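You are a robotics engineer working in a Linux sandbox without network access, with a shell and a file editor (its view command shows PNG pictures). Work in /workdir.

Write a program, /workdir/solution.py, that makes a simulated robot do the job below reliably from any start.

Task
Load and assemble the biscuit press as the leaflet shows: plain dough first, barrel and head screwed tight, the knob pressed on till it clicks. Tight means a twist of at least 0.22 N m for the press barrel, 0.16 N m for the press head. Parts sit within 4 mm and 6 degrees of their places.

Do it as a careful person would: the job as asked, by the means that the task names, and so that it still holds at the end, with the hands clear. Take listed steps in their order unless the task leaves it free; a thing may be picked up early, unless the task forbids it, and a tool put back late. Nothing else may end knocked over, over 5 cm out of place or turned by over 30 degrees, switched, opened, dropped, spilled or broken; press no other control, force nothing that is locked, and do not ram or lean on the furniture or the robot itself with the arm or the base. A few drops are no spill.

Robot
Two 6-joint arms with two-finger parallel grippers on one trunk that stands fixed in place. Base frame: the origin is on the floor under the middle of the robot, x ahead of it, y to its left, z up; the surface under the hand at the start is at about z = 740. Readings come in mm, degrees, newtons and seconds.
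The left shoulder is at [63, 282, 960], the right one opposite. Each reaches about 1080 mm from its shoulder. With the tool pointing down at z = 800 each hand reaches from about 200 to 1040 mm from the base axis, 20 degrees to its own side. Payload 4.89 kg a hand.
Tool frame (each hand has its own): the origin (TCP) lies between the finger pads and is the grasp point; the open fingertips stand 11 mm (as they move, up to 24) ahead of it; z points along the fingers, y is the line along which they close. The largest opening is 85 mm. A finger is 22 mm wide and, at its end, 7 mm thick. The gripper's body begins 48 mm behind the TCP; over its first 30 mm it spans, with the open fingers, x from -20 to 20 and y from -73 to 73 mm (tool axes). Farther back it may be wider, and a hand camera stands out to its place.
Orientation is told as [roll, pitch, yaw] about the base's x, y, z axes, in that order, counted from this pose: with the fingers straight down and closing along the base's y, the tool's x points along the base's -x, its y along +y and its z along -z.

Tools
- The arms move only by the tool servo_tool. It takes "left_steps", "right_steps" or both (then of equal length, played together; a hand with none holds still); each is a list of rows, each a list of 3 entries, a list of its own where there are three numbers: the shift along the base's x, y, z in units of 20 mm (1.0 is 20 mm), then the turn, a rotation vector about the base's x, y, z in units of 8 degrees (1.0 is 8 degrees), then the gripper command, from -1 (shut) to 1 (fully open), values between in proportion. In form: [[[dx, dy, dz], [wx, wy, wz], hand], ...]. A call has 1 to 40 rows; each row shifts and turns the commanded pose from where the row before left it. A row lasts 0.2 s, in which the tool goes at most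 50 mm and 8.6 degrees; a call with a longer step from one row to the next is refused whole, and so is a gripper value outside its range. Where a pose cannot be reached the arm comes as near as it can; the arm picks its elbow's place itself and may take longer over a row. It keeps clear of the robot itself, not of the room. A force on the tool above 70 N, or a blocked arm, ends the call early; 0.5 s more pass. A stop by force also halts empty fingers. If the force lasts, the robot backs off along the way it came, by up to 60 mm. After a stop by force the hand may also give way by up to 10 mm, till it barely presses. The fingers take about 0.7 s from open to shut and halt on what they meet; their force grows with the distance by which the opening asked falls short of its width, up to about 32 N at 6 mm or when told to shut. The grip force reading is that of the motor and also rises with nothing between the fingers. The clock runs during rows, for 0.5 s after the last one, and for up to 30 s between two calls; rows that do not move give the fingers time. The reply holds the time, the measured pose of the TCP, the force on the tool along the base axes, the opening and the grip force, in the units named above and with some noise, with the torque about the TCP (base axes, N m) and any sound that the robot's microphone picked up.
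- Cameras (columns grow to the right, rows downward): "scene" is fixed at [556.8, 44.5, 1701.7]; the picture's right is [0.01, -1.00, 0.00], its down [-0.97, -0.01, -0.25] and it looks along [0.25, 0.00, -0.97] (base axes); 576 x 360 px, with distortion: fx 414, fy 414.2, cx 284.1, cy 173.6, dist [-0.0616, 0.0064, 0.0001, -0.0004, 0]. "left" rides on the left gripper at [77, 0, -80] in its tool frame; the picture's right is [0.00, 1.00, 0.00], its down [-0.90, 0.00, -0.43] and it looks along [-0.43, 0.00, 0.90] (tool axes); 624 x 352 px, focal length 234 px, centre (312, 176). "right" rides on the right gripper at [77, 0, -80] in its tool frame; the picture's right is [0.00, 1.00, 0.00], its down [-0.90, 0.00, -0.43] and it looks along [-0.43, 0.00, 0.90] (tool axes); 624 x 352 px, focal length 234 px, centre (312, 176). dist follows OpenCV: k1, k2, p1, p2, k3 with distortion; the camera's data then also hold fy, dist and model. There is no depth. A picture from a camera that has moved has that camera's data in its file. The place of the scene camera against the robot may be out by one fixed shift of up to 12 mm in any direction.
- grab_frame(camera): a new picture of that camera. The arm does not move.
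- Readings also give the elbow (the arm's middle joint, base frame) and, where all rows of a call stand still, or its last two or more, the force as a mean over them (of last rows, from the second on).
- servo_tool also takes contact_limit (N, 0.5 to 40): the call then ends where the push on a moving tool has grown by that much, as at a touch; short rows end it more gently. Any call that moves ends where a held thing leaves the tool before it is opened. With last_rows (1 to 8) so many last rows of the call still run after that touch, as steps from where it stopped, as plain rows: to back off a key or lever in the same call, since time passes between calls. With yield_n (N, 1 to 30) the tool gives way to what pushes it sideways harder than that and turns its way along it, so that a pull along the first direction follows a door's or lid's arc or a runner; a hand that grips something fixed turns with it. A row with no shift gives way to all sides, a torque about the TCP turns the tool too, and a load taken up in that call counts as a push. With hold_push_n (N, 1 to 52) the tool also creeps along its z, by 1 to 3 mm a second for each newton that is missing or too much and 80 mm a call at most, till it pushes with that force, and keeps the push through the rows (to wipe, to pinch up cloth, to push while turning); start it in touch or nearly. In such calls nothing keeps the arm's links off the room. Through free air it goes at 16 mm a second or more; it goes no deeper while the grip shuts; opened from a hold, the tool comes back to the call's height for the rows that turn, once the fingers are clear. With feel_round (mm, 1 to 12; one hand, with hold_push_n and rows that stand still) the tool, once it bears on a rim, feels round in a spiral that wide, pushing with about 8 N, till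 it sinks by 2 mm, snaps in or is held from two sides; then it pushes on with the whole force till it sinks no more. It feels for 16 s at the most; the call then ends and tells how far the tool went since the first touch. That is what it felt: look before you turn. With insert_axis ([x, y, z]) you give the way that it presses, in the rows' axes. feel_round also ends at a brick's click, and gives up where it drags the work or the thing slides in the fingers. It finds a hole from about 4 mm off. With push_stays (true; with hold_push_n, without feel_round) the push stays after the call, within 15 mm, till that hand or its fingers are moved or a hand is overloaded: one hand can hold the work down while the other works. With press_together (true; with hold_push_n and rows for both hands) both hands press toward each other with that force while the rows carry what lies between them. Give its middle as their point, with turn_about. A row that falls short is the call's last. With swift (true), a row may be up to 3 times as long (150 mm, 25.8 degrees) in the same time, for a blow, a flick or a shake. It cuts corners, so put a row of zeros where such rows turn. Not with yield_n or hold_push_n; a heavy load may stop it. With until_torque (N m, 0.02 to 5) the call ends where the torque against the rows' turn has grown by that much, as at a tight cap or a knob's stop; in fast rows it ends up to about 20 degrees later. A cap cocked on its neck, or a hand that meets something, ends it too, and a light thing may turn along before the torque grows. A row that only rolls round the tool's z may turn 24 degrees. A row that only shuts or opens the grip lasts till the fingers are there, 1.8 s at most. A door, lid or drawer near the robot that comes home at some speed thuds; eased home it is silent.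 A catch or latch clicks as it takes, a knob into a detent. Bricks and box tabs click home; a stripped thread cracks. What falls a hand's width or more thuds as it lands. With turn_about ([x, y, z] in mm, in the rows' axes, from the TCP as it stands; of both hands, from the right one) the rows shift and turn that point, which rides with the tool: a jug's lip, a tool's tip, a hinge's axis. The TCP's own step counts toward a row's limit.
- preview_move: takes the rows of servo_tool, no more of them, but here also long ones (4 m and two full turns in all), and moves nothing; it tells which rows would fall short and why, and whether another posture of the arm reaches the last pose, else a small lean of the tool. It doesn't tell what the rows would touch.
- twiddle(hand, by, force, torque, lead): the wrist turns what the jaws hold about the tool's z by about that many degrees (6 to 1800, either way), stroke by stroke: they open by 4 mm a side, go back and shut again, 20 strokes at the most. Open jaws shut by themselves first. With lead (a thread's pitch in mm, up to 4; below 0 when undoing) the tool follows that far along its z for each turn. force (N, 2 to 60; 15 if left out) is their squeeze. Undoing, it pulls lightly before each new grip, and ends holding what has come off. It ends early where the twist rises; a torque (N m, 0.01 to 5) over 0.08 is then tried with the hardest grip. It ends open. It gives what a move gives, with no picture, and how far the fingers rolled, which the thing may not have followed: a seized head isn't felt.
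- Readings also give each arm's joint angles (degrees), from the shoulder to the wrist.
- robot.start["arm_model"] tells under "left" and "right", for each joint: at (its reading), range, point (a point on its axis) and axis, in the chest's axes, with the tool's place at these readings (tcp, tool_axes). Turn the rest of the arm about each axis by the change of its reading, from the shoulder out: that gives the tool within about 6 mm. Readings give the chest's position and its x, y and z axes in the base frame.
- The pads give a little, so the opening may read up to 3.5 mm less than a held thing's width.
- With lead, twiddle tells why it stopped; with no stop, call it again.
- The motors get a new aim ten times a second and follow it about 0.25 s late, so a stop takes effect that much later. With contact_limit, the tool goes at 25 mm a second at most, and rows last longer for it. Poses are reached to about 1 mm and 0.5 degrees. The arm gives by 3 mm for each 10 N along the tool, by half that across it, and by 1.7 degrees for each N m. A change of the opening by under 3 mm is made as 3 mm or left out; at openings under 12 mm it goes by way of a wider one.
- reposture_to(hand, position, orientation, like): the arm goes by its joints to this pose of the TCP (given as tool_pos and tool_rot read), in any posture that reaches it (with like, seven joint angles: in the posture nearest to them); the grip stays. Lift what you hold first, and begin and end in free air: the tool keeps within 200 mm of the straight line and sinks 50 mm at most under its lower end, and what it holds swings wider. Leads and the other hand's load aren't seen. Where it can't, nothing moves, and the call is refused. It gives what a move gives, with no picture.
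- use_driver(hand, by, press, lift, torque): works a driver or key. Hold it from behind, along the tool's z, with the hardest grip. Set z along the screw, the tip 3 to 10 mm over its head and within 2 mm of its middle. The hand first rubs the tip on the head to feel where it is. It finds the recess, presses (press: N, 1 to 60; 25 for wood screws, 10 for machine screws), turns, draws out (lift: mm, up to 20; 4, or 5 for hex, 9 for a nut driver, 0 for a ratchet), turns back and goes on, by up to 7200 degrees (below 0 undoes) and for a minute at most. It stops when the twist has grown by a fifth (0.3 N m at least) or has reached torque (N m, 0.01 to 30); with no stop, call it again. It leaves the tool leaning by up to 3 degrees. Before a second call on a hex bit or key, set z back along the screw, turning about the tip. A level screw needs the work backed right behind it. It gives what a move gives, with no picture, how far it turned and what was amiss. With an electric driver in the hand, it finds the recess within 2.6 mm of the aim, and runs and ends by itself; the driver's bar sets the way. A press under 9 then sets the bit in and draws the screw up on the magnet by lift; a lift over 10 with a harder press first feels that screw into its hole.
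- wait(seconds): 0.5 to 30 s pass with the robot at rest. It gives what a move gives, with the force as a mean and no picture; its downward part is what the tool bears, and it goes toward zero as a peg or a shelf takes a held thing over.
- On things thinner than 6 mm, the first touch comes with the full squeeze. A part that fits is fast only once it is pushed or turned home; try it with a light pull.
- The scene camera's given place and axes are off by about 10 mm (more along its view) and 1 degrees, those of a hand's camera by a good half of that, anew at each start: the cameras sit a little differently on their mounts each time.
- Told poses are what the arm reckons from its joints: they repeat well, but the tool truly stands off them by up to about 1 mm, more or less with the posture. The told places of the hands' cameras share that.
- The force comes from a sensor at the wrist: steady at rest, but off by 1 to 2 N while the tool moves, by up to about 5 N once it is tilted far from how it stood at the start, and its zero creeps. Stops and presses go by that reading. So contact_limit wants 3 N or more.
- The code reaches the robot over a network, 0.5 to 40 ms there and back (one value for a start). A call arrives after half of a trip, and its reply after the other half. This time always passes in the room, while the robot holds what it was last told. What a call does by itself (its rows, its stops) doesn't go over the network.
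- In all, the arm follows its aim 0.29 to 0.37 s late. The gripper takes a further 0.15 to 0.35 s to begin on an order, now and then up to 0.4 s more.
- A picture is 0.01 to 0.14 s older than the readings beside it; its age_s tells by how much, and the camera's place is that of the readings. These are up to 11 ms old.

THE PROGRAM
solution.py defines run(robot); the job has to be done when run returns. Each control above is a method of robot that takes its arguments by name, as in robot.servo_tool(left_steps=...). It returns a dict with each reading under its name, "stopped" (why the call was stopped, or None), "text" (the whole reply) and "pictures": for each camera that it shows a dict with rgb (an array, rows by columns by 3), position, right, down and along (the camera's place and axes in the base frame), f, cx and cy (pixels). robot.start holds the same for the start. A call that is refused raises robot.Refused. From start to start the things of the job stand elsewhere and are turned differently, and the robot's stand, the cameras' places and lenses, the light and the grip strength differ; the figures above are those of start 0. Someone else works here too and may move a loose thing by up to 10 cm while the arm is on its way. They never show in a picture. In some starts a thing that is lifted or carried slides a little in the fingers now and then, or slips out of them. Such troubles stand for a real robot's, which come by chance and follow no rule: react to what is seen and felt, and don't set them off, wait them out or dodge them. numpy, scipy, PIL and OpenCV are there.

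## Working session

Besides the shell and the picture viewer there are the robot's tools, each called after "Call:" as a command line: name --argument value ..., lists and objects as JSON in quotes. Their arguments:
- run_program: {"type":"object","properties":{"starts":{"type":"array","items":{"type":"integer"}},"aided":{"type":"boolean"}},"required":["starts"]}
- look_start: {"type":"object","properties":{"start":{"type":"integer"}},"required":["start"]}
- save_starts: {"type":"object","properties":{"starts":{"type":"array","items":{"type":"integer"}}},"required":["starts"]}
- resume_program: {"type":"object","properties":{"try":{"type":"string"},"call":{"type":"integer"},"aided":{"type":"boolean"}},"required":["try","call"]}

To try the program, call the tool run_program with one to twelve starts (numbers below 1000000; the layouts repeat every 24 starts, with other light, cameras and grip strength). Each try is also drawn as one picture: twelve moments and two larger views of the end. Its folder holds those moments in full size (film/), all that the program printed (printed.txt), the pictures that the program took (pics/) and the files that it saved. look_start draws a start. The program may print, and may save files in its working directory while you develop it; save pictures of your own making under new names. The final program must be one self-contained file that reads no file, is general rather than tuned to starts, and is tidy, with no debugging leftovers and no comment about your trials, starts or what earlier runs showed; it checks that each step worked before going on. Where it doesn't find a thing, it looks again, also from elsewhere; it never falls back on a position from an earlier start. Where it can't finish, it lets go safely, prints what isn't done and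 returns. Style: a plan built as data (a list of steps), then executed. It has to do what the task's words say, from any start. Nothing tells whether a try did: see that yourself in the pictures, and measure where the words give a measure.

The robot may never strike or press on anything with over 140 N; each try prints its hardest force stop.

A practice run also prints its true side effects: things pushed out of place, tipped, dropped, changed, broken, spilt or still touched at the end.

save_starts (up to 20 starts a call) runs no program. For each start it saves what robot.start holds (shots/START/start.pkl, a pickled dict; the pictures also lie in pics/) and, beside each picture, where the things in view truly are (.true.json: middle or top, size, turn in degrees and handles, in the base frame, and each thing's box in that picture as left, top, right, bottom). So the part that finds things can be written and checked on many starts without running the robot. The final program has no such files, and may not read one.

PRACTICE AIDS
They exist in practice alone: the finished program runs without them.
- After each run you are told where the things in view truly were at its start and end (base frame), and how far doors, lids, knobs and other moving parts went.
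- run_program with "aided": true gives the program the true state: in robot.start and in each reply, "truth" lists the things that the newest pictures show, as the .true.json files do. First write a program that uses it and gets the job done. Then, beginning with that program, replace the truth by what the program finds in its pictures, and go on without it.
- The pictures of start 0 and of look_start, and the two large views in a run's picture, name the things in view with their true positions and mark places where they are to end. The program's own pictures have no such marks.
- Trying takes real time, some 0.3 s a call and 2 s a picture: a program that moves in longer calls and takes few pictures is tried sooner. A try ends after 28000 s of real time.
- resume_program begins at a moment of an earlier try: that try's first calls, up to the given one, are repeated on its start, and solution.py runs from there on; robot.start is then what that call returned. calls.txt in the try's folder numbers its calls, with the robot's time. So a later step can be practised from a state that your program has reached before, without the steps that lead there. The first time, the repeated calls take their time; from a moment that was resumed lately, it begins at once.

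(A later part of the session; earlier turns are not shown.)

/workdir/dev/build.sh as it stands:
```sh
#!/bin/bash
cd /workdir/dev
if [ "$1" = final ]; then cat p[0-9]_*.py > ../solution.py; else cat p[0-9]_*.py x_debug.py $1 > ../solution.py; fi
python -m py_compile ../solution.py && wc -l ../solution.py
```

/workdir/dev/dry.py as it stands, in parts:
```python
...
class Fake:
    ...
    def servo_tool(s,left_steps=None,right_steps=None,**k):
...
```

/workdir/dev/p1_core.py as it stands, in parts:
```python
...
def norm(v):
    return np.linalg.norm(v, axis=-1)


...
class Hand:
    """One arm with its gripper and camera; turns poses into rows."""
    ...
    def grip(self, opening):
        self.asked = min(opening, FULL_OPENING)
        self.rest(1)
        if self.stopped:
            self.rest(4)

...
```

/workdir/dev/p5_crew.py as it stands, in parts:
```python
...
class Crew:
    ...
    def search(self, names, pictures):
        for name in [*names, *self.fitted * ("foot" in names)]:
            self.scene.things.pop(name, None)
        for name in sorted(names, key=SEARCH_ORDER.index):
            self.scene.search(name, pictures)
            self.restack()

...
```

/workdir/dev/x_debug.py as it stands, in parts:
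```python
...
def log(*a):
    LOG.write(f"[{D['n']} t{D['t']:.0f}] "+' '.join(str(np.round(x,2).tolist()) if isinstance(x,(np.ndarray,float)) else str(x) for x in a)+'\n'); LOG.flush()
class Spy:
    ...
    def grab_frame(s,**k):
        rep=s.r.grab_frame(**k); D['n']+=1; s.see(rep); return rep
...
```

Call:
resume_program --try "031_start7" --call 319

```text
start 7: the program ran to its end; ended at 709 s after 161 calls; force stops 0; side effects: none; picture: runs/038_start7/film.png
truly, at the start (base frame, mm): biscuit press foot middle [868.0, 98.0, 765.0], turned 103.0 degrees; star disc middle [848.0, 348.0, 793.0], turned -89.0 degrees; plain dough log middle [751.0, 384.0, 769.0], turned 31.0 degrees; cocoa dough log middle [690.0, -31.0, 769.0], turned -4.0 degrees; press piston middle [676.0, 102.0, 765.0], turned -158.0 degrees; press rod middle [849.0, 278.0, 813.0], turned -89.0 degrees; press barrel middle [770.0, 227.0, 802.0], turned -89.0 degrees; press head middle [677.0, 191.0, 765.0], turned 58.0 degrees; press knob middle [850.0, -87.0, 764.0], turned -45.0 degrees; door lever middle [489.0, 772.0, 1021.0], turned to -0.0 degrees (shut 0.0, open 40.0); beech holder middle [849.0, 318.0, 772.0], turned -89.0 degrees; green prep board middle [811.0, 158.0, 746.0], turned -89.0 degrees
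truly, at the end (base frame, mm): biscuit press foot middle [775.0, -2.0, 765.0], turned 96.0 degrees; star disc middle [775.0, -2.0, 769.0], turned -97.0 degrees; plain dough log middle [751.0, 384.0, 769.0], turned 31.0 degrees; cocoa dough log middle [690.0, -31.0, 769.0], turned -4.0 degrees; press piston middle [676.0, 102.0, 765.0], turned -158.0 degrees; press rod middle [849.0, 278.0, 813.0], turned -89.0 degrees; press barrel middle [775.0, -2.0, 820.0], turned 46.0 degrees; press head middle [677.0, 191.0, 765.0], turned 58.0 degrees; press knob middle [850.0, -87.0, 764.0], turned -45.0 degrees; beech holder middle [849.0, 318.0, 772.0], turned -89.0 degrees; green prep board middle [811.0, 158.0, 746.0], turned -89.0 degrees
truly, parts that move: door lever turns from 0 (shut) to 40 (open) degrees: -0 at the start, -0 to -0 on the way, -0 at the end
35 1.6/41.2/0.0 1.6/38.3/0.6 1.2/36.0/0.7 1.7/36.0/1.3
35 0.9/44.1/0.1 1.1/38.9/0.0 1.6/36.5/1.1 1.7/36.5/1.4
35 1.6/41.2/0.1 1.6/38.3/0.7 1.1/36.0/1.7 1.6/36.0/1.5
35 1.6/40.9/0.1 1.6/38.3/0.7 1.1/35.7/0.9 1.6/35.7/1.4
35 0.9/43.5/0.1 1.1/38.9/0.1 1.6/36.0/0.7 1.7/36.0/1.2
35 1.6/41.2/0.1 1.6/38.3/1.3 1.3/36.0/1.5 1.6/36.0/1.4
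35 0.9/44.1/0.1 1.5/38.9/0.0 1.6/36.5/1.5 1.6/36.5/1.4
35 1.6/41.2/0.0 1.6/38.3/1.2 1.3/36.0/1.3 1.7/36.0/1.0
34.5 1.6/40.9/0.1 1.6/38.3/1.0 1.2/35.7/1.1 1.7/35.7/1.6
34.5 1.6/40.9/0.1 1.6/38.0/1.0 1.2/35.7/1.5 1.7/35.7/1.6
34.5 1.6/40.3/0.1 1.5/38.0/1.0 1.3/35.7/1.4 1.7/35.7/1.4
34.5 0.9/43.2/0.0 1.1/38.3/0.5 1.3/36.0/1.2 1.7/36.0/1.4
34.5 1.6/40.9/0.0 1.6/38.3/1.3 1.3/35.7/1.3 1.7/35.7/0.8
34.5 1.6/40.9/0.0 1.6/38.0/0.5 1.1/35.7/1.6 1.6/35.7/1.3
34.5 1.6/40.3/0.1 1.6/38.0/1.1 1.0/35.1/1.9 1.7/35.7/1.5
34.5 0.9/43.2/0.2 1.1/38.3/0.8 1.1/36.0/1.4 1.7/36.0/0.8
34 1.6/40.0/0.0 1.6/37.1/0.9 1.1/34.8/1.9 1.7/34.8/2.1
34 1.6/40.0/0.1 1.6/37.1/0.8 1.1/34.8/2.4 1.6/34.8/2.2
34 0.9/42.9/0.1 1.3/38.3/0.9 1.3/35.7/1.4 1.7/35.7/1.2
34 1.5/40.3/0.1 1.6/38.0/1.4 1.3/35.7/1.5 1.7/35.7/1.6
34 1.5/40.3/0.1 1.6/38.0/1.1 1.3/35.1/1.5 1.7/35.1/1.9
34 1.5/40.3/0.1 1.6/37.7/1.3 1.1/35.1/2.2 1.7/35.1/1.7
34 1.5/40.0/0.1 1.6/37.7/0.5 1.1/35.1/2.5 1.7/35.1/1.4
34 1.6/40.0/0.0 1.6/37.7/1.3 1.3/35.1/1.3 1.6/35.1/1.4
33.5 1.6/40.0/0.1 1.6/37.7/0.6 1.3/35.1/1.6 1.6/35.1/1.6
33.5 1.6/40.0/0.0 1.6/37.1/1.3 1.0/34.8/1.9 1.7/34.8/1.3
33.5 1.6/40.0/0.0 1.5/37.1/0.6 1.3/34.8/2.1 1.7/34.8/1.6
33.5 1.6/40.0/0.1 1.5/37.1/1.2 1.3/34.8/1.5 1.7/34.8/2.0
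33.5 1.6/40.0/0.0 1.5/37.1/1.1 1.3/34.8/2.0 1.7/34.8/2.0
33.5 1.6/39.7/0.0 1.5/37.1/1.1 1.3/34.8/2.0 1.7/34.8/1.8
33.5 1.5/39.7/0.1 1.6/37.1/1.0 1.1/34.8/2.4 1.7/34.8/2.0
33.5 1.5/39.7/0.0 1.6/37.1/1.2 1.3/34.8/2.2 1.7/34.8/1.5
```

```bash
cd /workdir/dev; cat > x_t1.py <<'E'

def run(robot):
    side='left' if robot.start['left_gripper_width']<80 else 'right'
    T=[robot.start['time_s']]
    def g(w,n=1):
        r=robot.servo_tool(**{side+'_steps':[[[0,0,0],[0,0,0],w/42.5-1]]*n}); dt=r['time_s']-T[0]; T[0]=r['time_s']
        return round(dt,1),r[side+'_gripper_width'],r[side+'_grasp_force'],bool(r['stopped'])
    for top in (43,42.3):
      fin=[]
      for k in range(45):
        g(48); g(top); out=[g(top-3*j) for j in (1,2,3)]
        if any(o[3] or o[0]>1.75 or o[2]>4.5 for o in out): print(top,k,out)
        fin.append(out[-1][1:3])
      fin=np.array(fin); print(top-9,'w',fin[:,0].min(),fin[:,0].max(),'f',fin[:,1].reshape(9,5).mean(1).round(1))
    g(50)
E
./build.sh x_t1.py; sed -n 64,72p ../runs/031_start3/calls.txt
```

```text
1775 ../solution.py
64 106.0 s grab_frame
65 107.2 s servo_tool
66 109.8 s servo_tool
67 110.6 s servo_tool
68 111.8 s servo_tool
69 113.0 s servo_tool
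70 115.1 s servo_tool
71 116.5 s servo_tool
72 117.3 s servo_tool
```

Call:
resume_program --try "031_start7" --call 319

```text
start 7: the program ran to its end; ended at 1133 s after 451 calls; force stops 0; side effects: press plain broken; picture: runs/039_start7/film.png
truly, at the start (base frame, mm): biscuit press foot middle [868.0, 98.0, 765.0], turned 103.0 degrees; star disc middle [848.0, 348.0, 793.0], turned -89.0 degrees; plain dough log middle [751.0, 384.0, 769.0], turned 31.0 degrees; cocoa dough log middle [690.0, -31.0, 769.0], turned -4.0 degrees; press piston middle [676.0, 102.0, 765.0], turned -158.0 degrees; press rod middle [849.0, 278.0, 813.0], turned -89.0 degrees; press barrel middle [770.0, 227.0, 802.0], turned -89.0 degrees; press head middle [677.0, 191.0, 765.0], turned 58.0 degrees; press knob middle [850.0, -87.0, 764.0], turned -45.0 degrees; door lever middle [489.0, 772.0, 1021.0], turned to -0.0 degrees (shut 0.0, open 40.0); beech holder middle [849.0, 318.0, 772.0], turned -89.0 degrees; green prep board middle [811.0, 158.0, 746.0], turned -89.0 degrees
truly, at the end (base frame, mm): biscuit press foot middle [775.0, -2.0, 765.0], turned 96.0 degrees; star disc middle [775.0, -2.0, 769.0], turned -97.0 degrees; plain dough log middle [751.0, 383.0, 769.0], turned 29.0 degrees; cocoa dough log middle [690.0, -31.0, 769.0], turned -4.0 degrees; press piston middle [676.0, 102.0, 765.0], turned -158.0 degrees; press rod middle [849.0, 278.0, 813.0], turned -89.0 degrees; press barrel middle [775.0, -2.0, 820.0], turned 46.0 degrees; press head middle [677.0, 191.0, 765.0], turned 58.0 degrees; press knob middle [850.0, -87.0, 764.0], turned -45.0 degrees; beech holder middle [849.0, 318.0, 772.0], turned -89.0 degrees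; green prep board middle [811.0, 158.0, 746.0], turned -89.0 degrees
truly, parts that move: door lever turns from 0 (shut) to 40 (open) degrees: -0 at the start, -0 to -0 on the way, -0 at the end
43 1 [(1.6, 40.3, 0.1, False), (1.7, 46.7, 1.3, True), (0.9, 34.5, 2.8, False)]
43 2 [(1.6, 40.3, 0.0, False), (1.5, 35.7, 1.6, False), (1.3, 44.1, 0.6, True)]
43 3 [(1.5, 40.3, 0.0, False), (1.8, 37.1, 0.2, True), (1.6, 34.5, 0.9, False)]
34 w 33.9 44.1 f [1.4 0.8 1.  0.9 1.  0.8 0.9 0.9 1. ]
42.3 2 [(1.6, 39.7, 0.0, False), (1.6, 36.8, 0.1, False), (1.8, 37.1, 1.9, True)]
33.3 w 33.1 37.1 f [0.9 0.6 0.7 0.8 0.7 0.4 0.7 0.8 0.7]
```

Call:
resume_program --try "031_start3" --call 67

```text
start 3: the program ran to its end; ended at 709 s after 451 calls; force stops 0; side effects: press cocoa broken; picture: runs/040_start3/film.png
truly, at the start (base frame, mm): biscuit press foot middle [844.0, -47.0, 765.0], turned -91.0 degrees; star disc middle [887.0, 182.0, 793.0], turned -91.0 degrees; plain dough log middle [965.0, -69.0, 769.0], turned -92.0 degrees; cocoa dough log middle [726.0, 6.0, 769.0], turned -122.0 degrees; press piston middle [753.0, -92.0, 765.0], turned 93.0 degrees; press rod middle [886.0, 112.0, 813.0], turned -91.0 degrees; press barrel middle [805.0, 63.0, 802.0], turned -91.0 degrees; press head middle [974.0, 7.0, 765.0], turned -55.0 degrees; press knob middle [910.0, -285.0, 764.0], turned -25.0 degrees; door lever middle [539.0, 622.0, 1021.0], turned to -0.0 degrees (shut 0.0, open 40.0); beech holder middle [887.0, 152.0, 772.0], turned -91.0 degrees
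truly, at the end (base frame, mm): biscuit press foot middle [844.0, -47.0, 765.0], turned -91.0 degrees; star disc middle [887.0, 182.0, 793.0], turned -91.0 degrees; plain dough log middle [965.0, -69.0, 769.0], turned -92.0 degrees; cocoa dough log middle [726.0, 5.0, 769.0], turned -117.0 degrees; press piston middle [753.0, -92.0, 765.0], turned 93.0 degrees; press rod middle [886.0, 112.0, 813.0], turned -91.0 degrees; press barrel middle [805.0, 63.0, 802.0], turned -91.0 degrees; press head middle [974.0, 7.0, 765.0], turned -55.0 degrees; press knob middle [910.0, -285.0, 764.0], turned -25.0 degrees; green prep board middle [844.0, -7.0, 746.0], turned -91.0 degrees; beech holder middle [887.0, 152.0, 772.0], turned -91.0 degrees; door lever middle [539.0, 622.0, 1021.0], turned to -0.0 degrees (shut 0.0, open 40.0); door middle [250.0, 622.0, 999.0], turned to 0.0 degrees (shut 0.0, open 100.0); biscuit press leaflet middle [1170.0, -89.0, 873.0], turned -96.0 degrees
truly, parts that move: door lever turns from 0 (shut) to 40 (open) degrees: -0 at the start, -0 to -0 on the way, -0 at the end; door turns from 0 (shut) to 100 (open) degrees: 0 at the start, 0 to 0 on the way, 0 at the end
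43 3 [(1.5, 40.8, 0.1, False), (1.4, 36.8, 1.0, False), (1.7, 34.5, 0.1, True)]
34 w 32.8 34.8 f [1.8 1.1 1.1 1.1 1.1 0.9 0.8 0.8 0.8]
33.3 w 32.0 34.0 f [1.  1.  0.9 0.5 0.7 1.  1.  0.9 0.5]
```

```bash
cd /workdir/dev; cat > x_t1.py <<'E'

def run(robot):
    side='left' if robot.start['left_gripper_width']<80 else 'right'
    T=[robot.start['time_s']]; W=[0]
    def p(rows):
        r=robot.servo_tool(**{side+'_steps':[[[0,0,d/20],[0,0,0],w/42.5-1] for d,w in rows]}); dt=r['time_s']-T[0]; T[0]=r['time_s']; W[0]=r[side+'_gripper_width']
        return f"{dt:.1f}/{W[0]}/{r[side+'_grasp_force']}"+'!'*bool(r['stopped'])
    for d in (1.0,2.5):
      for k in range(8):
        p([(0,48)]); p([(0,43)]); out=[]
        for j in range(3):
            m=W[0]; out.append(p([(d,m-3.2),(-d,m-1.3),(0,m-1.3),(0,m-1.3),(0,m-1.3)]))
        print(d,*out)
    p([(0,50)])
E
./build.sh x_t1.py
```

```text
1774 ../solution.py
```

Call:
resume_program --try "031_start7" --call 319

```text
start 7: the program ran to its end; ended at 634 s after 81 calls; force stops 0; side effects: none; picture: runs/041_start7/film.png
truly, at the start (base frame, mm): biscuit press foot middle [868.0, 98.0, 765.0], turned 103.0 degrees; star disc middle [848.0, 348.0, 793.0], turned -89.0 degrees; plain dough log middle [751.0, 384.0, 769.0], turned 31.0 degrees; cocoa dough log middle [690.0, -31.0, 769.0], turned -4.0 degrees; press piston middle [676.0, 102.0, 765.0], turned -158.0 degrees; press rod middle [849.0, 278.0, 813.0], turned -89.0 degrees; press barrel middle [770.0, 227.0, 802.0], turned -89.0 degrees; press head middle [677.0, 191.0, 765.0], turned 58.0 degrees; press knob middle [850.0, -87.0, 764.0], turned -45.0 degrees; door lever middle [489.0, 772.0, 1021.0], turned to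 -0.0 degrees (shut 0.0, open 40.0); beech holder middle [849.0, 318.0, 772.0], turned -89.0 degrees; green prep board middle [811.0, 158.0, 746.0], turned -89.0 degrees
truly, at the end (base frame, mm): biscuit press foot middle [775.0, -2.0, 765.0], turned 96.0 degrees; star disc middle [775.0, -2.0, 769.0], turned -97.0 degrees; plain dough log middle [751.0, 384.0, 769.0], turned 31.0 degrees; cocoa dough log middle [690.0, -31.0, 769.0], turned -4.0 degrees; press piston middle [676.0, 102.0, 765.0], turned -158.0 degrees; press rod middle [849.0, 278.0, 813.0], turned -89.0 degrees; press barrel middle [775.0, -2.0, 820.0], turned 46.0 degrees; press head middle [677.0, 191.0, 765.0], turned 58.0 degrees; press knob middle [850.0, -87.0, 764.0], turned -45.0 degrees; beech holder middle [849.0, 318.0, 772.0], turned -89.0 degrees; green prep board middle [811.0, 158.0, 746.0], turned -89.0 degrees
truly, parts that move: door lever turns from 0 (shut) to 40 (open) degrees: -0 at the start, -0 to -0 on the way, -0 at the end
1.0 2.4/43.2/0.1 2.4/43.2/0.2 2.3/43.2/0.0
1.0 2.4/43.2/0.0 2.3/43.2/0.0 2.4/43.2/0.0
1.0 2.3/43.2/0.1 2.4/43.2/0.1 2.6/43.2/0.0
1.0 2.4/43.2/0.1 2.3/43.2/0.0 2.4/43.2/0.1
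1.0 2.3/43.2/0.0 2.4/43.2/0.1 2.4/43.2/0.2
1.0 2.4/43.2/0.0 2.4/43.2/0.0 2.3/43.2/0.0
1.0 2.4/43.2/0.1 2.3/43.2/0.1 2.4/43.2/0.1
1.0 2.3/43.2/0.0 2.4/43.2/0.0 2.4/43.2/0.0
2.5 2.3/43.2/0.0 2.5/43.2/0.0 2.3/43.2/0.0
2.5 2.6/43.2/0.0 2.4/43.2/0.1 2.4/43.2/0.0
2.5 2.4/43.2/0.1 2.4/43.2/0.0 2.3/43.2/0.1
2.5 2.4/43.2/0.2 2.4/43.2/0.0 2.4/43.2/0.1
2.5 2.4/43.2/0.1 2.5/43.2/0.0 2.4/43.2/0.0
2.5 2.4/43.2/0.1 2.4/43.2/0.1 2.4/43.2/0.1
2.5 2.4/43.2/0.0 2.4/43.2/0.1 2.3/43.2/0.0
2.5 2.4/43.2/0.1 2.4/43.2/0.0 2.4/43.2/0.1
```

```bash
cd /workdir; grep -n "^\[3[0-3][0-9] " runs/028_start2/log.txt | cut -c1-200; sed -n 312,322p runs/028_start2/calls.txt; grep -n "hold.soft\|\.soft" -A3 runs/028_start2/solution.py | head -50
```

```text
59:[305 t440]     r 10 [-0.87, -0.68, -36.34] {'contact_limit': 5} [667.7, -38.3, 792.6] F [-0.3, 0.3, 0.1] T 0.0 w 56.2 0.0  []
60:[319 t451]   load plain pic 45 seen-exp [-2.0, -0.0, 1.85] [0.01, -3.73, -0.0] true-exp [-1.37, -0.41, 0.5] 0 col [(90, 92)]
61:[320 t453]     r 6 [0.0, 0.0, 70.0] {} [667.4, -37.7, 862.1] F [0.4, 0.2, -0.7] T -0.02 w 34.6 0.0 in row 6 (right hand): the held thing left the tool; the commanded  []
62:[321 t454] picked w 34.6 in hand [0.41, -0.0, 40.81] [-0.0, 0.0, -1.0]
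63:[325 t458]   load plain pic 46 seen-exp [-0.54, -0.01, -2.63] [0.01, -0.3, -0.0] true-exp [108.44, -23.72, 146.96] 0 col [(0, 47)]
64:[325 t458]   press pic 46 r [780.28, -1.25] shift [0.06, 0.22] err [0.3, -0.2, 0.5] tilt 0.0/0
65:[328 t462]     r 7 [0.0, 0.0, -13.78] {'contact_limit': 3} [781.2, -1.1, 897.0] F [0.2, 0.1, 0.1] T 0.0 w 34.6 0.0  []
66:[334 t468]   press pic 47 r [780.09, -1.16] shift [-0.19, 0.08] err [0.1, -0.2, 0.5] tilt 0.0/0
67:[334 t468] !! TROUBLE <run_path>.Trouble: the plain dough is not to be seen in the barrel
68:[338 t473] survey
312 445.3 s servo_tool
313 446.1 s servo_tool
314 446.9 s servo_tool
315 448.1 s servo_tool
316 449.2 s servo_tool
317 450.2 s servo_tool
318 451.0 s servo_tool
319 451.0 s grab_frame
320 453.2 s servo_tool
321 454.1 s servo_tool
322 455.5 s servo_tool
280:        if self.hold and not self.hold.soft and abs(self.opening - self.hold.width) > 4:
281-            name, self.hold = self.hold.thing.name, None
282-            raise Trouble(f"the {name} is not between the fingers")
283-
--
901:        return PARTS[self.thing.name].soft
902-
903-    def poses(self, underside, yaw, tilt=0.0):
904-        """Tool poses that put the middle of the thing's underside at a point."""
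--
1120:        for opening in (hold.width + 2.5, hold.width - 2.5, hold.width - 6) if hold.soft else (0,):
1121-            hand.grip(opening)
1122-        held = hold.thing = thing.seen_from(hand.pos, hand.rot)
1123-        held.nudge(held.middle * [0, -1, 0], swing(held.axis, held.axis * [1, 0, 1]))  # the pads square it up
--
1191:        hand.feel((pos[2] - (1 if hand.hold.soft else 5) - hand.pos[2]) * UP, limit=3)
1192-        self.scene.things[name] = hand.load
1193-        if name in TWO_ENDED:
1194-            self.scene.tops[name] = hand.load.axis + 0.3 * UP
```

```bash
cd /workdir/dev; cat > x_t1.py <<'E'

def run(robot):
    side='left' if robot.start['left_gripper_width']<80 else 'right'
    h=Hand(robot,side) if side in robot.start['pictures'] and 'arm_model' in robot.start else None
    A=[56]; R=[robot.start]
    def p(rows):
        r=robot.servo_tool(**{side+'_steps':[[(np.array(d)/20).tolist(),(np.array(w)/8).tolist(),A[0]/42.5-1] for d,w in rows]}); R[0]=r
        return f"{r[side+'_gripper_width']}/{r[side+'_grasp_force']}"+'!'*bool(r['stopped'])
    Z=[0,0,0]
    def g(w): A[0]=w; return p([(Z,Z)])
    def tr():
        t=robot.grab_frame(camera=side)['truth']; t=t.get('things',t) if isinstance(t,dict) else t
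        o=[o for o in t if 'plain' in o['name']][0]; return np.round(np.array(o['centre'])-R[0][side+'_tool_pos'],1).tolist(),o['tilt']
    home=np.array(robot.start[side+'_tool_pos'])
    for w in (35.6,36.3,37,37.7):
        g(48); g(w+5.4); out=[g(w+2.4),g(w),tr()]
        out+=[p([([0,0,12],Z)]*10),tr()]
        for k in range(3): p([([-25,0,0],[0,0,8])]*4); out+=[p([([25,0,0],[0,0,-8])]*4)]
        robot.wait(seconds=20); out+=[tr()]
        p([(Z,[0,8,0])]*6); robot.wait(seconds=10); out+=[p([(Z,[0,-8,0])]*6),tr()]
        d=home-R[0][side+'_tool_pos']; p([(d/12,Z)]*12)
        print(w,*out)
    g(50)
E
./build.sh x_t1.py; sed -n 300,313p ../runs/031_start2/calls.txt | tr '\n' ' '
```

```text
1783 ../solution.py
300 447.2 s servo_tool 301 448.0 s servo_tool 302 448.8 s servo_tool 303 449.6 s servo_tool 304 450.5 s servo_tool 305 451.3 s servo_tool 306 452.1 s servo_tool 307 452.9 s servo_tool 308 453.7 s servo_tool 309 454.9 s servo_tool 310 456.1 s servo_tool 311 457.3 s servo_tool 312 458.1 s servo_tool 313 458.1 s grab_frame 
```

Call:
resume_program --try "031_start7" --call 319 --aided true

```text
start 7: the program ran to its end; ended at 702 s after 81 calls; force stops 0; side effects: none; picture: runs/042_start7/film.png
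truly, at the start (base frame, mm): biscuit press foot middle [868.0, 98.0, 765.0], turned 103.0 degrees; star disc middle [848.0, 348.0, 793.0], turned -89.0 degrees; plain dough log middle [751.0, 384.0, 769.0], turned 31.0 degrees; cocoa dough log middle [690.0, -31.0, 769.0], turned -4.0 degrees; press piston middle [676.0, 102.0, 765.0], turned -158.0 degrees; press rod middle [849.0, 278.0, 813.0], turned -89.0 degrees; press barrel middle [770.0, 227.0, 802.0], turned -89.0 degrees; press head middle [677.0, 191.0, 765.0], turned 58.0 degrees; press knob middle [850.0, -87.0, 764.0], turned -45.0 degrees; door lever middle [489.0, 772.0, 1021.0], turned to -0.0 degrees (shut 0.0, open 40.0); beech holder middle [849.0, 318.0, 772.0], turned -89.0 degrees; green prep board middle [811.0, 158.0, 746.0], turned -89.0 degrees
truly, at the end (base frame, mm): biscuit press foot middle [775.0, -2.0, 765.0], turned 96.0 degrees; star disc middle [775.0, -2.0, 769.0], turned -97.0 degrees; plain dough log middle [795.0, 361.0, 769.0], turned 29.0 degrees; cocoa dough log middle [690.0, -31.0, 769.0], turned -4.0 degrees; press piston middle [676.0, 102.0, 765.0], turned -158.0 degrees; press rod middle [849.0, 278.0, 813.0], turned -89.0 degrees; press barrel middle [775.0, -2.0, 820.0], turned 46.0 degrees; press head middle [677.0, 191.0, 765.0], turned 58.0 degrees; press knob middle [850.0, -87.0, 764.0], turned -45.0 degrees; beech holder middle [849.0, 318.0, 772.0], turned -89.0 degrees; green prep board middle [811.0, 158.0, 746.0], turned -89.0 degrees
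truly, parts that move: door lever turns from 0 (shut) to 40 (open) degrees: -0 at the start, -0 to -0 on the way, -0 at the end
35.6 38.3/0.6 36.0/0.7 ([-0.6, 0.0, -23.9], 0) 36.0/0.8 ([-0.6, 0.1, -23.6], 0) 36.0/0.7 36.0/1.1 36.0/1.9 ([-0.9, -0.3, -23.6], 0) 35.7/0.1 ([42.5, -23.2, -143.4], 0)
36.3 38.3/0.1 35.1/0.1 ([43.1, -23.7, -23.6], 0) 35.1/0.1 ([43.5, -23.5, -143.2], 0) 35.1/0.1 35.1/0.1 35.1/0.1 ([43.4, -22.9, -143.1], 0) 35.1/0.1 ([43.3, -22.8, -143.4], 0)
37 39.1/0.2 36.5/0.0 ([43.3, -23.8, -23.5], 0) 36.5/0.0 ([43.4, -23.4, -143.6], 0) 36.5/0.0 36.5/0.1 36.5/0.0 ([43.9, -23.0, -142.9], 0) 36.5/0.0 ([42.9, -23.4, -143.4], 0)
37.7 40.3/0.1 37.1/0.0 ([44.0, -23.4, -23.6], 0) 37.1/0.0 ([44.6, -23.3, -143.5], 0) 37.1/0.0 37.1/0.1 37.1/0.1 ([44.2, -23.1, -143.5], 0) 37.1/0.1 ([45.0, -23.7, -143.0], 0)
```

```bash
cd /workdir
python - <<'E'
import glob,re,numpy as np
for f in sorted(glob.glob('runs/0[23]*/log.txt')):
    for l in open(f):
        m=re.search(r'load (\w+) pic (\d+) seen-exp (\[.*?\]) (\[.*?\]) true-exp (\[.*?\]) (\d+)',l)
        if m and np.linalg.norm(eval(m[5]))>1.9: print(f[5:16],l[:150].strip())
E
```

```text
025_start0/ [198 t264]   load barrel pic 37 seen-exp [-1.38, 0.06, 3.15] [-0.08, 2.69, -0.08] true-exp [-1.24, -0.34, 2.47] 177 col [(71, 111)]
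025_start0/ [432 t617]   load barrel pic 73 seen-exp [0.14, -0.19, -0.92] [-0.04, 0.69, 0.0] true-exp [0.33, 0.66, -1.99] 180 col [(96, 106)]
025_start0/ [437 t623]   load barrel pic 74 seen-exp [-0.09, -0.16, -0.33] [0.07, 0.89, 0.0] true-exp [0.49, 0.61, -2.09] 180 col [(68, 70)]
025_start0/ [463 t668]   load barrel pic 75 seen-exp [-1.79, -0.21, -1.06] [-0.36, -0.89, -0.0] true-exp [1.02, -0.07, -2.39] 180 col [(95, 101)]
025_start0/ [539 t780]   load barrel pic 89 seen-exp [2.93, -0.27, -0.82] [-0.15, 0.36, -0.0] true-exp [3.65, 0.11, -1.99] 180 col [(100, 109)]
025_start0/ [544 t786]   load barrel pic 90 seen-exp [2.78, -0.16, -0.21] [0.12, 0.67, 0.0] true-exp [3.89, 0.66, -1.59] 180 col [(69, 71)]
025_start0/ [573 t832]   load barrel pic 91 seen-exp [-2.99, 0.09, 7.66] [0.08, -0.98, 0.0] true-exp [-1.47, 0.17, 9.0] 180 col [(100, 107)]
025_start0/ [648 t940]   load barrel pic 105 seen-exp [-4.02, -0.14, -0.81] [-0.19, -5.76, 0.02] true-exp [-2.71, 0.82, -2.0] 174 col [(100, 106)]
025_start0/ [653 t946]   load barrel pic 106 seen-exp [-4.3, -0.03, -0.21] [-0.05, -5.6, 0.02] true-exp [-3.12, 0.22, -2.2] 174 col [(68, 77)]
028_start2/ [325 t458]   load plain pic 46 seen-exp [-0.54, -0.01, -2.63] [0.01, -0.3, -0.0] true-exp [108.44, -23.72, 146.96] 0 col [(0, 47)]
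031_start10 [702 t995]   load rod pic 84 seen-exp [-1.54, 0.12, -2.63] [0.0, -4.98, -0.01] true-exp [-1.94, -0.26, -1.46] 5 col [(47, 97)]
031_start2/ [642 t899]   load rod pic 75 seen-exp [-1.76, -0.05, -2.63] [0.03, -6.02, -0.0] true-exp [-1.24, -0.02, -3.47] 6 col [(47, 99)]
031_start3/ [675 t941]   load rod pic 76 seen-exp [-1.52, 0.04, -2.42] [-0.04, -5.45, -0.0] true-exp [-0.98, 0.54, -3.26] 5 col [(49, 100)]
031_start3/ [907 t1278]   load rod pic 120 seen-exp [-0.83, -0.1, 0.21] [0.0, 1.33, -0.02] true-exp [2.28, 0.27, -0.11] 90 col [(50, 60)]
031_start3/ [912 t1283]   load rod pic 121 seen-exp [-1.32, -0.21, 1.63] [0.0, 1.85, -0.05] true-exp [2.18, -0.12, -0.26] 90 col [(58, 58)]
031_start3/ [975 t1360]   load rod pic 130 seen-exp [-0.58, -0.08, 0.48] [-0.0, 1.04, -0.01] true-exp [2.61, -0.68, -0.17] 90 col [(48, 59)]
031_start3/ [980 t1364]   load rod pic 131 seen-exp [-0.81, -0.17, 1.79] [0.0, 2.06, 0.01] true-exp [2.88, 0.06, -0.31] 90 col [(59, 59)]
031_start3/ [1008 t1399]   load rod pic 135 seen-exp [-0.73, -0.08, -0.03] [-0.0, 1.11, -0.02] true-exp [2.53, 0.69, -0.14] 90 col [(47, 56)]
031_start3/ [1013 t1404]   load rod pic 136 seen-exp [-0.95, -0.14, 0.99] [-0.0, 1.82, -0.01] true-exp [2.08, 0.59, 0.22] 90 col [(55, 55)]
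031_start3/ [1038 t1437]   load rod pic 140 seen-exp [-0.56, -0.06, 0.16] [0.0, 0.38, -0.03] true-exp [2.58, 0.46, -0.18] 90 col [(47, 56)]
031_start7/ [382 t560]   load cocoa pic 54 seen-exp [-3.23, 0.03, 2.67] [-0.0, -4.09, -0.0] true-exp [-1.9, -0.48, -0.21] 0 col [(51, 55)]
```

```bash
cd /workdir && wc -l dev/p*.py && cat dev/build.sh && cat dev/p1_core.py
```

```text
  310 dev/p1_core.py
  155 dev/p2_shapes.py
  155 dev/p3_vision.py
  263 dev/p4_finding.py
  380 dev/p5_crew.py
  423 dev/p6_steps.py
   21 dev/pics.py
 1707 total
#!/bin/bash
cd /workdir/dev
if [ "$1" = final ]; then cat p[0-9]_*.py > ../solution.py; else cat p[0-9]_*.py x_debug.py $1 > ../solution.py; fi
python -m py_compile ../solution.py && wc -l ../solution.py
"""Loads and assembles the biscuit press with two arms.

The parts are found in the hand cameras' pictures by colour and outline. A part that lies, leans
or is far away is first stood up at a handy place. Every part is then put in from above. Lengths
are in mm, angles in degrees, forces in N, all in the base frame unless a name says otherwise.
"""
import math
from contextlib import contextmanager
from dataclasses import dataclass, field
from functools import lru_cache
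from itertools import product
from typing import Callable

import cv2
import numpy as np
from scipy.spatial.transform import Rotation


class Trouble(Exception):
    """A step did not work out; it may be tried again."""


# ---------------------------------------------------------------------------------- geometry

UP = np.array([0.0, 0.0, 1.0])
FINGERS_DOWN = np.diag([-1.0, 1.0, -1.0])


def unit(v):
    v = np.asarray(v, float)
    return v / np.maximum(np.linalg.norm(v, axis=-1, keepdims=True), 1e-9)


def norm(v):
    return np.linalg.norm(v, axis=-1)


def at_height(p, z):
    return np.array([p[0], p[1], z], float)


def heading(angle):
    return np.array([math.cos(math.radians(angle)), math.sin(math.radians(angle)), 0.0])


def azimuth(v):
    return math.degrees(math.atan2(v[1], v[0]))


def angle_between(a, b):
    return math.degrees(math.acos(np.clip(unit(a) @ unit(b), -1, 1)))


def turn(vector):
    return Rotation.from_rotvec(np.asarray(vector, float), degrees=True).as_matrix()


def turn_vector(matrix):
    return Rotation.from_matrix(matrix).as_rotvec(degrees=True)


def swing(a, b):
    """The shortest turn that takes direction a to direction b, as a rotation vector."""
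    axis = np.cross(a, b)
    if norm(axis) < 1e-9:
        axis = np.cross(a, [1.0, 0.0, 0.0] if abs(a[0]) < 0.9 else [0.0, 1.0, 0.0])
    return unit(axis) * angle_between(a, b)


def upright(yaw, lean=0.0):
    """Tool axes for fingers down; a lean tips them toward the yaw, with the camera below."""
    return turn(np.multiply.outer(yaw, UP)) @ turn(np.multiply.outer(lean, [0, -1, 0])) @ FINGERS_DOWN


def yaw_and_tilt(rot):
    tilt = swing(-UP, rot[:, 2])
    return azimuth(-(turn(-tilt) @ rot)[:, 0]), tilt


# ------------------------------------------------------------------------------- the hardware

FULL_OPENING = 85.0
LENS_PLACE = np.array([77.0, 0.0, -80.0])
LENS_SPREAD = np.array([5.0, 5.0, 5.0, 0.6, 0.6, 0.6])  # how far a camera may sit off its told place
LINK_RADIUS = 50.0
GIVE = 0.3  # mm that the arm gives along the tool for each newton
STILL = np.zeros(3)


def tip_length(opening):
    """How far the fingertips stand ahead of the TCP; they swing forward as they close."""
    return math.sqrt(57.5 ** 2 - (opening / 2 - 5.5) ** 2) - 33.0


def hand_blocks(opening):
    """The gripper with its camera as boxes in the tool frame: (low corner, high corner)."""
    tip, half = tip_length(opening), opening / 2
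    knuckle = 58 + 15 * opening / FULL_OPENING
    side = [((-11, half, tip - 14), (11, half + 8, tip)),
            ((-11, half, tip - 30), (11, half + 15, tip - 14)),
            ((-14, half, tip - 56), (14, half + 26, tip - 30)),
            ((-20, 0, -80), (20, knuckle, tip - 62))]
    other = [((lo[0], -hi[1], lo[2]), (hi[0], -lo[1], hi[2])) for lo, hi in side]
    body = [((-38, -42, -145), (38, 42, -78)),
            ((-64, -20, -145), (-38, 20, -98)),
            ((38, -8, -125), (70, 8, -88)),
            ((62, -18, -112), (104, 18, -70))]
    return np.array(side + other + body, float)


@lru_cache
def hand_points(opening):
    """Points spread over the boxes of the gripper."""
    points = []
    for lo, hi in hand_blocks(opening):
        pitch = 7.5 if hi[2] > -30 else 16
        grid = np.stack(np.meshgrid(*[np.linspace(a, b, max(2, math.ceil((b - a) / pitch) + 1))
                                      for a, b in zip(lo, hi)]), -1).reshape(-1, 3)
        points.append(grid[((grid == lo) | (grid == hi)).any(1)])
    return np.vstack(points)


class Kinematics:
    """Closed-form joint angles of one arm in its elbow-up posture; the left is the mirrored right."""

    def __init__(self, start, side):
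        model = start["arm_model"][side]
        point, axis = np.array(model["point"]), np.array(model["axis"])
        self.mirror = np.array([1.0, -1.0 if side == "left" else 1.0, 1.0])
        self.base = point[0] + start["chest position"]
        self.upper = norm(np.cross(point[3] - point[1], axis[1]))
        self.fore = norm(np.cross(point[4] - point[3], axis[1]))
        self.offset = abs((point[6] - point[0]) @ axis[1])
        self.wrist = abs((point[6] - point[4]) @ axis[5])
        self.tool = abs((model["tcp"] - point[5]) @ axis[6])
        limits = np.array(model["range"])[[0, 1, 3, 4, 5, 6]]
        self.low, self.high = limits[:, 0] + 4, limits[:, 1] - 4
        self.low[[0, 2, 4]] = -30, 16, 12  # neither swung outward, stretched, nor wrist in line

    def solve(self, pos, rot):
        """Joint angles and points along the forearm and wrist, for any stack of poses."""
        rot = rot * self.mirror * self.mirror[:, None]
        x, z = rot[..., 0], rot[..., 2]
        centre = (pos - self.base) * self.mirror - self.tool * z
        reach = np.maximum(norm(centre[..., :2]), self.offset)
        pan = np.arctan2(centre[..., 1], centre[..., 0]) - np.arcsin(self.offset / reach)
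        out = np.stack([np.cos(pan), np.sin(pan), 0 * pan], -1)
        inward = np.cross(UP, out)
        link = unit(np.cross(z, inward))
        wrist = centre - self.wrist * link - self.offset * inward
        bend = np.arccos(np.clip(((wrist ** 2).sum(-1) - self.upper ** 2 - self.fore ** 2)
                                 / (2 * self.upper * self.fore), -1, 1))
        lift = (np.arctan2((wrist * out).sum(-1), wrist[..., 2])
                - np.arctan2(self.fore * np.sin(bend), self.upper + self.fore * np.cos(bend)))
        slope = np.arctan2(-link[..., 2], (link * out).sum(-1))
        roll = np.arctan2(-(x * np.cross(z, link)).sum(-1), -(x * link).sum(-1))
        flex = np.arccos(np.clip((z * inward).sum(-1), -1, 1))
        joints = np.degrees(np.stack([pan, lift, bend, lift + bend - slope, flex, roll], -1))
        elbow = self.upper * (np.sin(lift)[..., None] * out + np.cos(lift)[..., None] * UP)
        knee = wrist + self.offset * inward
        links = np.stack([(elbow + 3 * wrist) / 4, wrist - 25 * inward, wrist + 50 * inward,
                          knee - 20 * link, knee + 40 * link, centre - 20 * z, centre + 60 * z], -2)
        return joints, links * self.mirror + self.base

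    def slack(self, pos, rot):
        """Degrees left to the nearest joint limit; below zero the pose is out of reach."""
        joints = self.solve(np.asarray(pos, float), rot)[0]
        return np.minimum(joints - self.low, self.high - joints).min(-1)

    def slack_over(self, spots, z):
        """The same with the fingers down, at a height over each of these spots."""
        return self.slack(spots[:, None] * [1, 1, 0] + z * UP, upright(np.array([-90, 0, 90]))).max(1)


class Hand:
    """One arm with its gripper and camera; turns poses into rows."""

    def __init__(self, robot, side):
        self.robot, self.side = robot, side
        self.sign = 1 if side == "left" else -1
        self.kin = Kinematics(robot.start, side)
        self.sounds = []
        self.take(robot.start)
        camera = robot.start["pictures"][side]
        self.lens_axes = np.array([camera["right"], camera["down"], camera["along"]]) @ self.rot
        self.lens_fix = np.zeros(6)  # shift and turn of the true camera against the told one
        self.lens_trust = np.diag(1 / LENS_SPREAD)
        self.asked = min(self.opening, FULL_OPENING)
        self.hold = None

    def take(self, reply):
        get = lambda name: np.array(reply[f"{self.side}_{name}"], float)
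        self.pos, self.force, self.torque = get("tool_pos"), get("contact_force"), get("torque")
        self.rot = Rotation.from_euler("xyz", get("tool_rot"), degrees=True).as_matrix() @ FINGERS_DOWN
        self.opening, self.squeeze = float(get("gripper_width")), float(get("grasp_force"))
        self.stopped = reply.get("stopped") or ""
        self.sounds += [line[6:].strip() for line in reply["text"].splitlines() if line.startswith("heard:")]

    @property
    def tips(self):
        return self.pos + self.rot[:, 2] * tip_length(self.opening)

    @property
    def load(self):
        return self.hold.thing.carried(self.pos, self.rot)

    def distance(self, points):
        """Distance from points to this gripper and its wrist."""
        blocks, local = hand_blocks(self.opening), ((points - self.pos) @ self.rot)[..., None, :]
        to_blocks = norm(np.maximum(np.maximum(blocks[:, 0] - local, local - blocks[:, 1]), 0)).min(-1)
        to_links = norm(points[..., None, :] - self.kin.solve(self.pos, self.rot)[1]).min(-1) - LINK_RADIUS
        return np.minimum(to_blocks, to_links)

    def look(self):
        self.rest(1)
        return Picture(self.robot.grab_frame(camera=self.side)["pictures"][self.side], self)

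    def play(self, steps, **options):
        """Runs (shift, turn) steps as rows; tells whether they all ran."""
        grip = float(np.clip(self.asked / FULL_OPENING * 2 - 1, -1, 1))
        rows = [[(np.asarray(shift) / 20).tolist(), (np.asarray(spin) / 8).tolist(), grip] for shift, spin in steps]
        for first in range(0, len(rows), 40):
            self.take(self.robot.servo_tool(**{self.side + "_steps": rows[first:first + 40]}, **options))
            if self.stopped:
                return False
        return True

    def rest(self, rows=3):
        self.play([(STILL, STILL)] * rows)

    def grip(self, opening):
        self.asked = min(opening, FULL_OPENING)
        self.rest(1)
        if self.stopped:
            self.rest(4)

    def shift(self, by, stride=10.0, **options):
        count = max(1, math.ceil(norm(by) / stride))
        return self.play([(by / count, STILL)] * count, **options)

    def roll(self, by, stride=22.0, **options):
        """Turns about the tool's own axis, counterclockwise as seen from behind the hand."""
        count = max(1, math.ceil(abs(by) / stride))
        return self.play([(STILL, -self.rot[:, 2] * by / count)] * count, **options)

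    def room_to_roll(self, direction):
        angles = np.arange(5.0, 360.0, 5.0)
        slack = self.kin.slack(self.pos, turn(np.outer(angles, -direction * self.rot[:, 2])) @ self.rot)
        return angles[np.argmax(slack < 2)] - 5

    def route(self, start, goal, stride=25.0):
        """Poses along a straight line, turning the way round that the wrist allows, or None."""
        (pos0, rot0), (pos1, rot1) = start, goal
        (yaw0, tilt0), (yaw1, tilt1) = yaw_and_tilt(rot0), yaw_and_tilt(rot1)
        short = (yaw1 - yaw0 + 180) % 360 - 180
        for spin in (short, short - math.copysign(360, short)):
            count = max(1, math.ceil(max(norm(pos1 - pos0) / stride, (abs(spin) + norm(tilt1 - tilt0)) / 8.3)))
            share = np.arange(count + 1)[:, None] / count
            pos = pos0 + share * (pos1 - pos0)
            rot = turn(tilt0 + share * (tilt1 - tilt0)) @ upright(yaw0 + share[:, 0] * spin)
            joints = self.kin.solve(pos, rot)[0]
            inside = (joints > self.kin.low - 4) & (joints < self.kin.high + 3)
            if inside[1:].all() and np.abs(np.diff(joints, axis=0)).max() < 45:
                return pos, rot
        return None

    def go(self, pos, rot, stride=25.0):
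        """Moves straight through free air."""
        for _ in range(12):
            path = self.route((self.pos, self.rot), (pos, rot), stride)
            if path is None:
                raise Trouble(f"the {self.side} hand cannot reach {np.round(pos)}")
            turns = turn_vector(path[1][1:] @ path[1][:-1].transpose(0, 2, 1))
            if self.play(zip(np.diff(path[0], axis=0), turns)):
                if norm(pos - self.pos) < 2.5 and norm(turn_vector(rot @ self.rot.T)) < 2:
                    return
            elif "left the tool" not in self.stopped:
                raise Trouble(f"the {self.side} hand met something on its way")
            self.check_hold()
        raise Trouble(f"the {self.side} hand does not get to {np.round(pos)}")

    def check_hold(self):
        """The jaws close when a rigid part leaves them, and go slack when a soft one does."""
        if self.hold and (self.squeeze < 0.6 if self.hold.soft else abs(self.opening - self.hold.width) > 4):
            name, self.hold = self.hold.thing.name, None
            raise Trouble(f"the {name} is not between the fingers")

    def settle(self, pos, rot, within=0.3):
        """Nudges the tool until it reads the pose; the joints stick by about half a millimetre."""
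        self.go(pos, rot, stride=10)
        for _ in range(8):
            miss, askew = pos - self.pos, turn_vector(rot @ self.rot.T)
            if norm(miss[:2]) < within and abs(miss[2]) < 0.7 and norm(askew) < 0.6:
                break
            self.play([(0.6 * miss, 0.4 * askew)])

    def feel(self, by, limit=4.0, stride=2.0):
        """Shifts until the tool bears on something; returns how much of the way is left."""
        way, goal, idle = unit(by), self.pos + by, self.force
        left = norm(by)
        for _ in range(12):
            if self.shift(way * left, stride, contact_limit=limit):
                break
            self.check_hold()
            lost_touch = "left the tool" in self.stopped
            self.rest()
            before, left = left, (goal - self.pos) @ way
            if left < 0.5 or (idle - self.force) @ way > 0.6 * limit or (before - left < 0.7 and not lost_touch):
                break
        return (goal - self.pos) @ way
```

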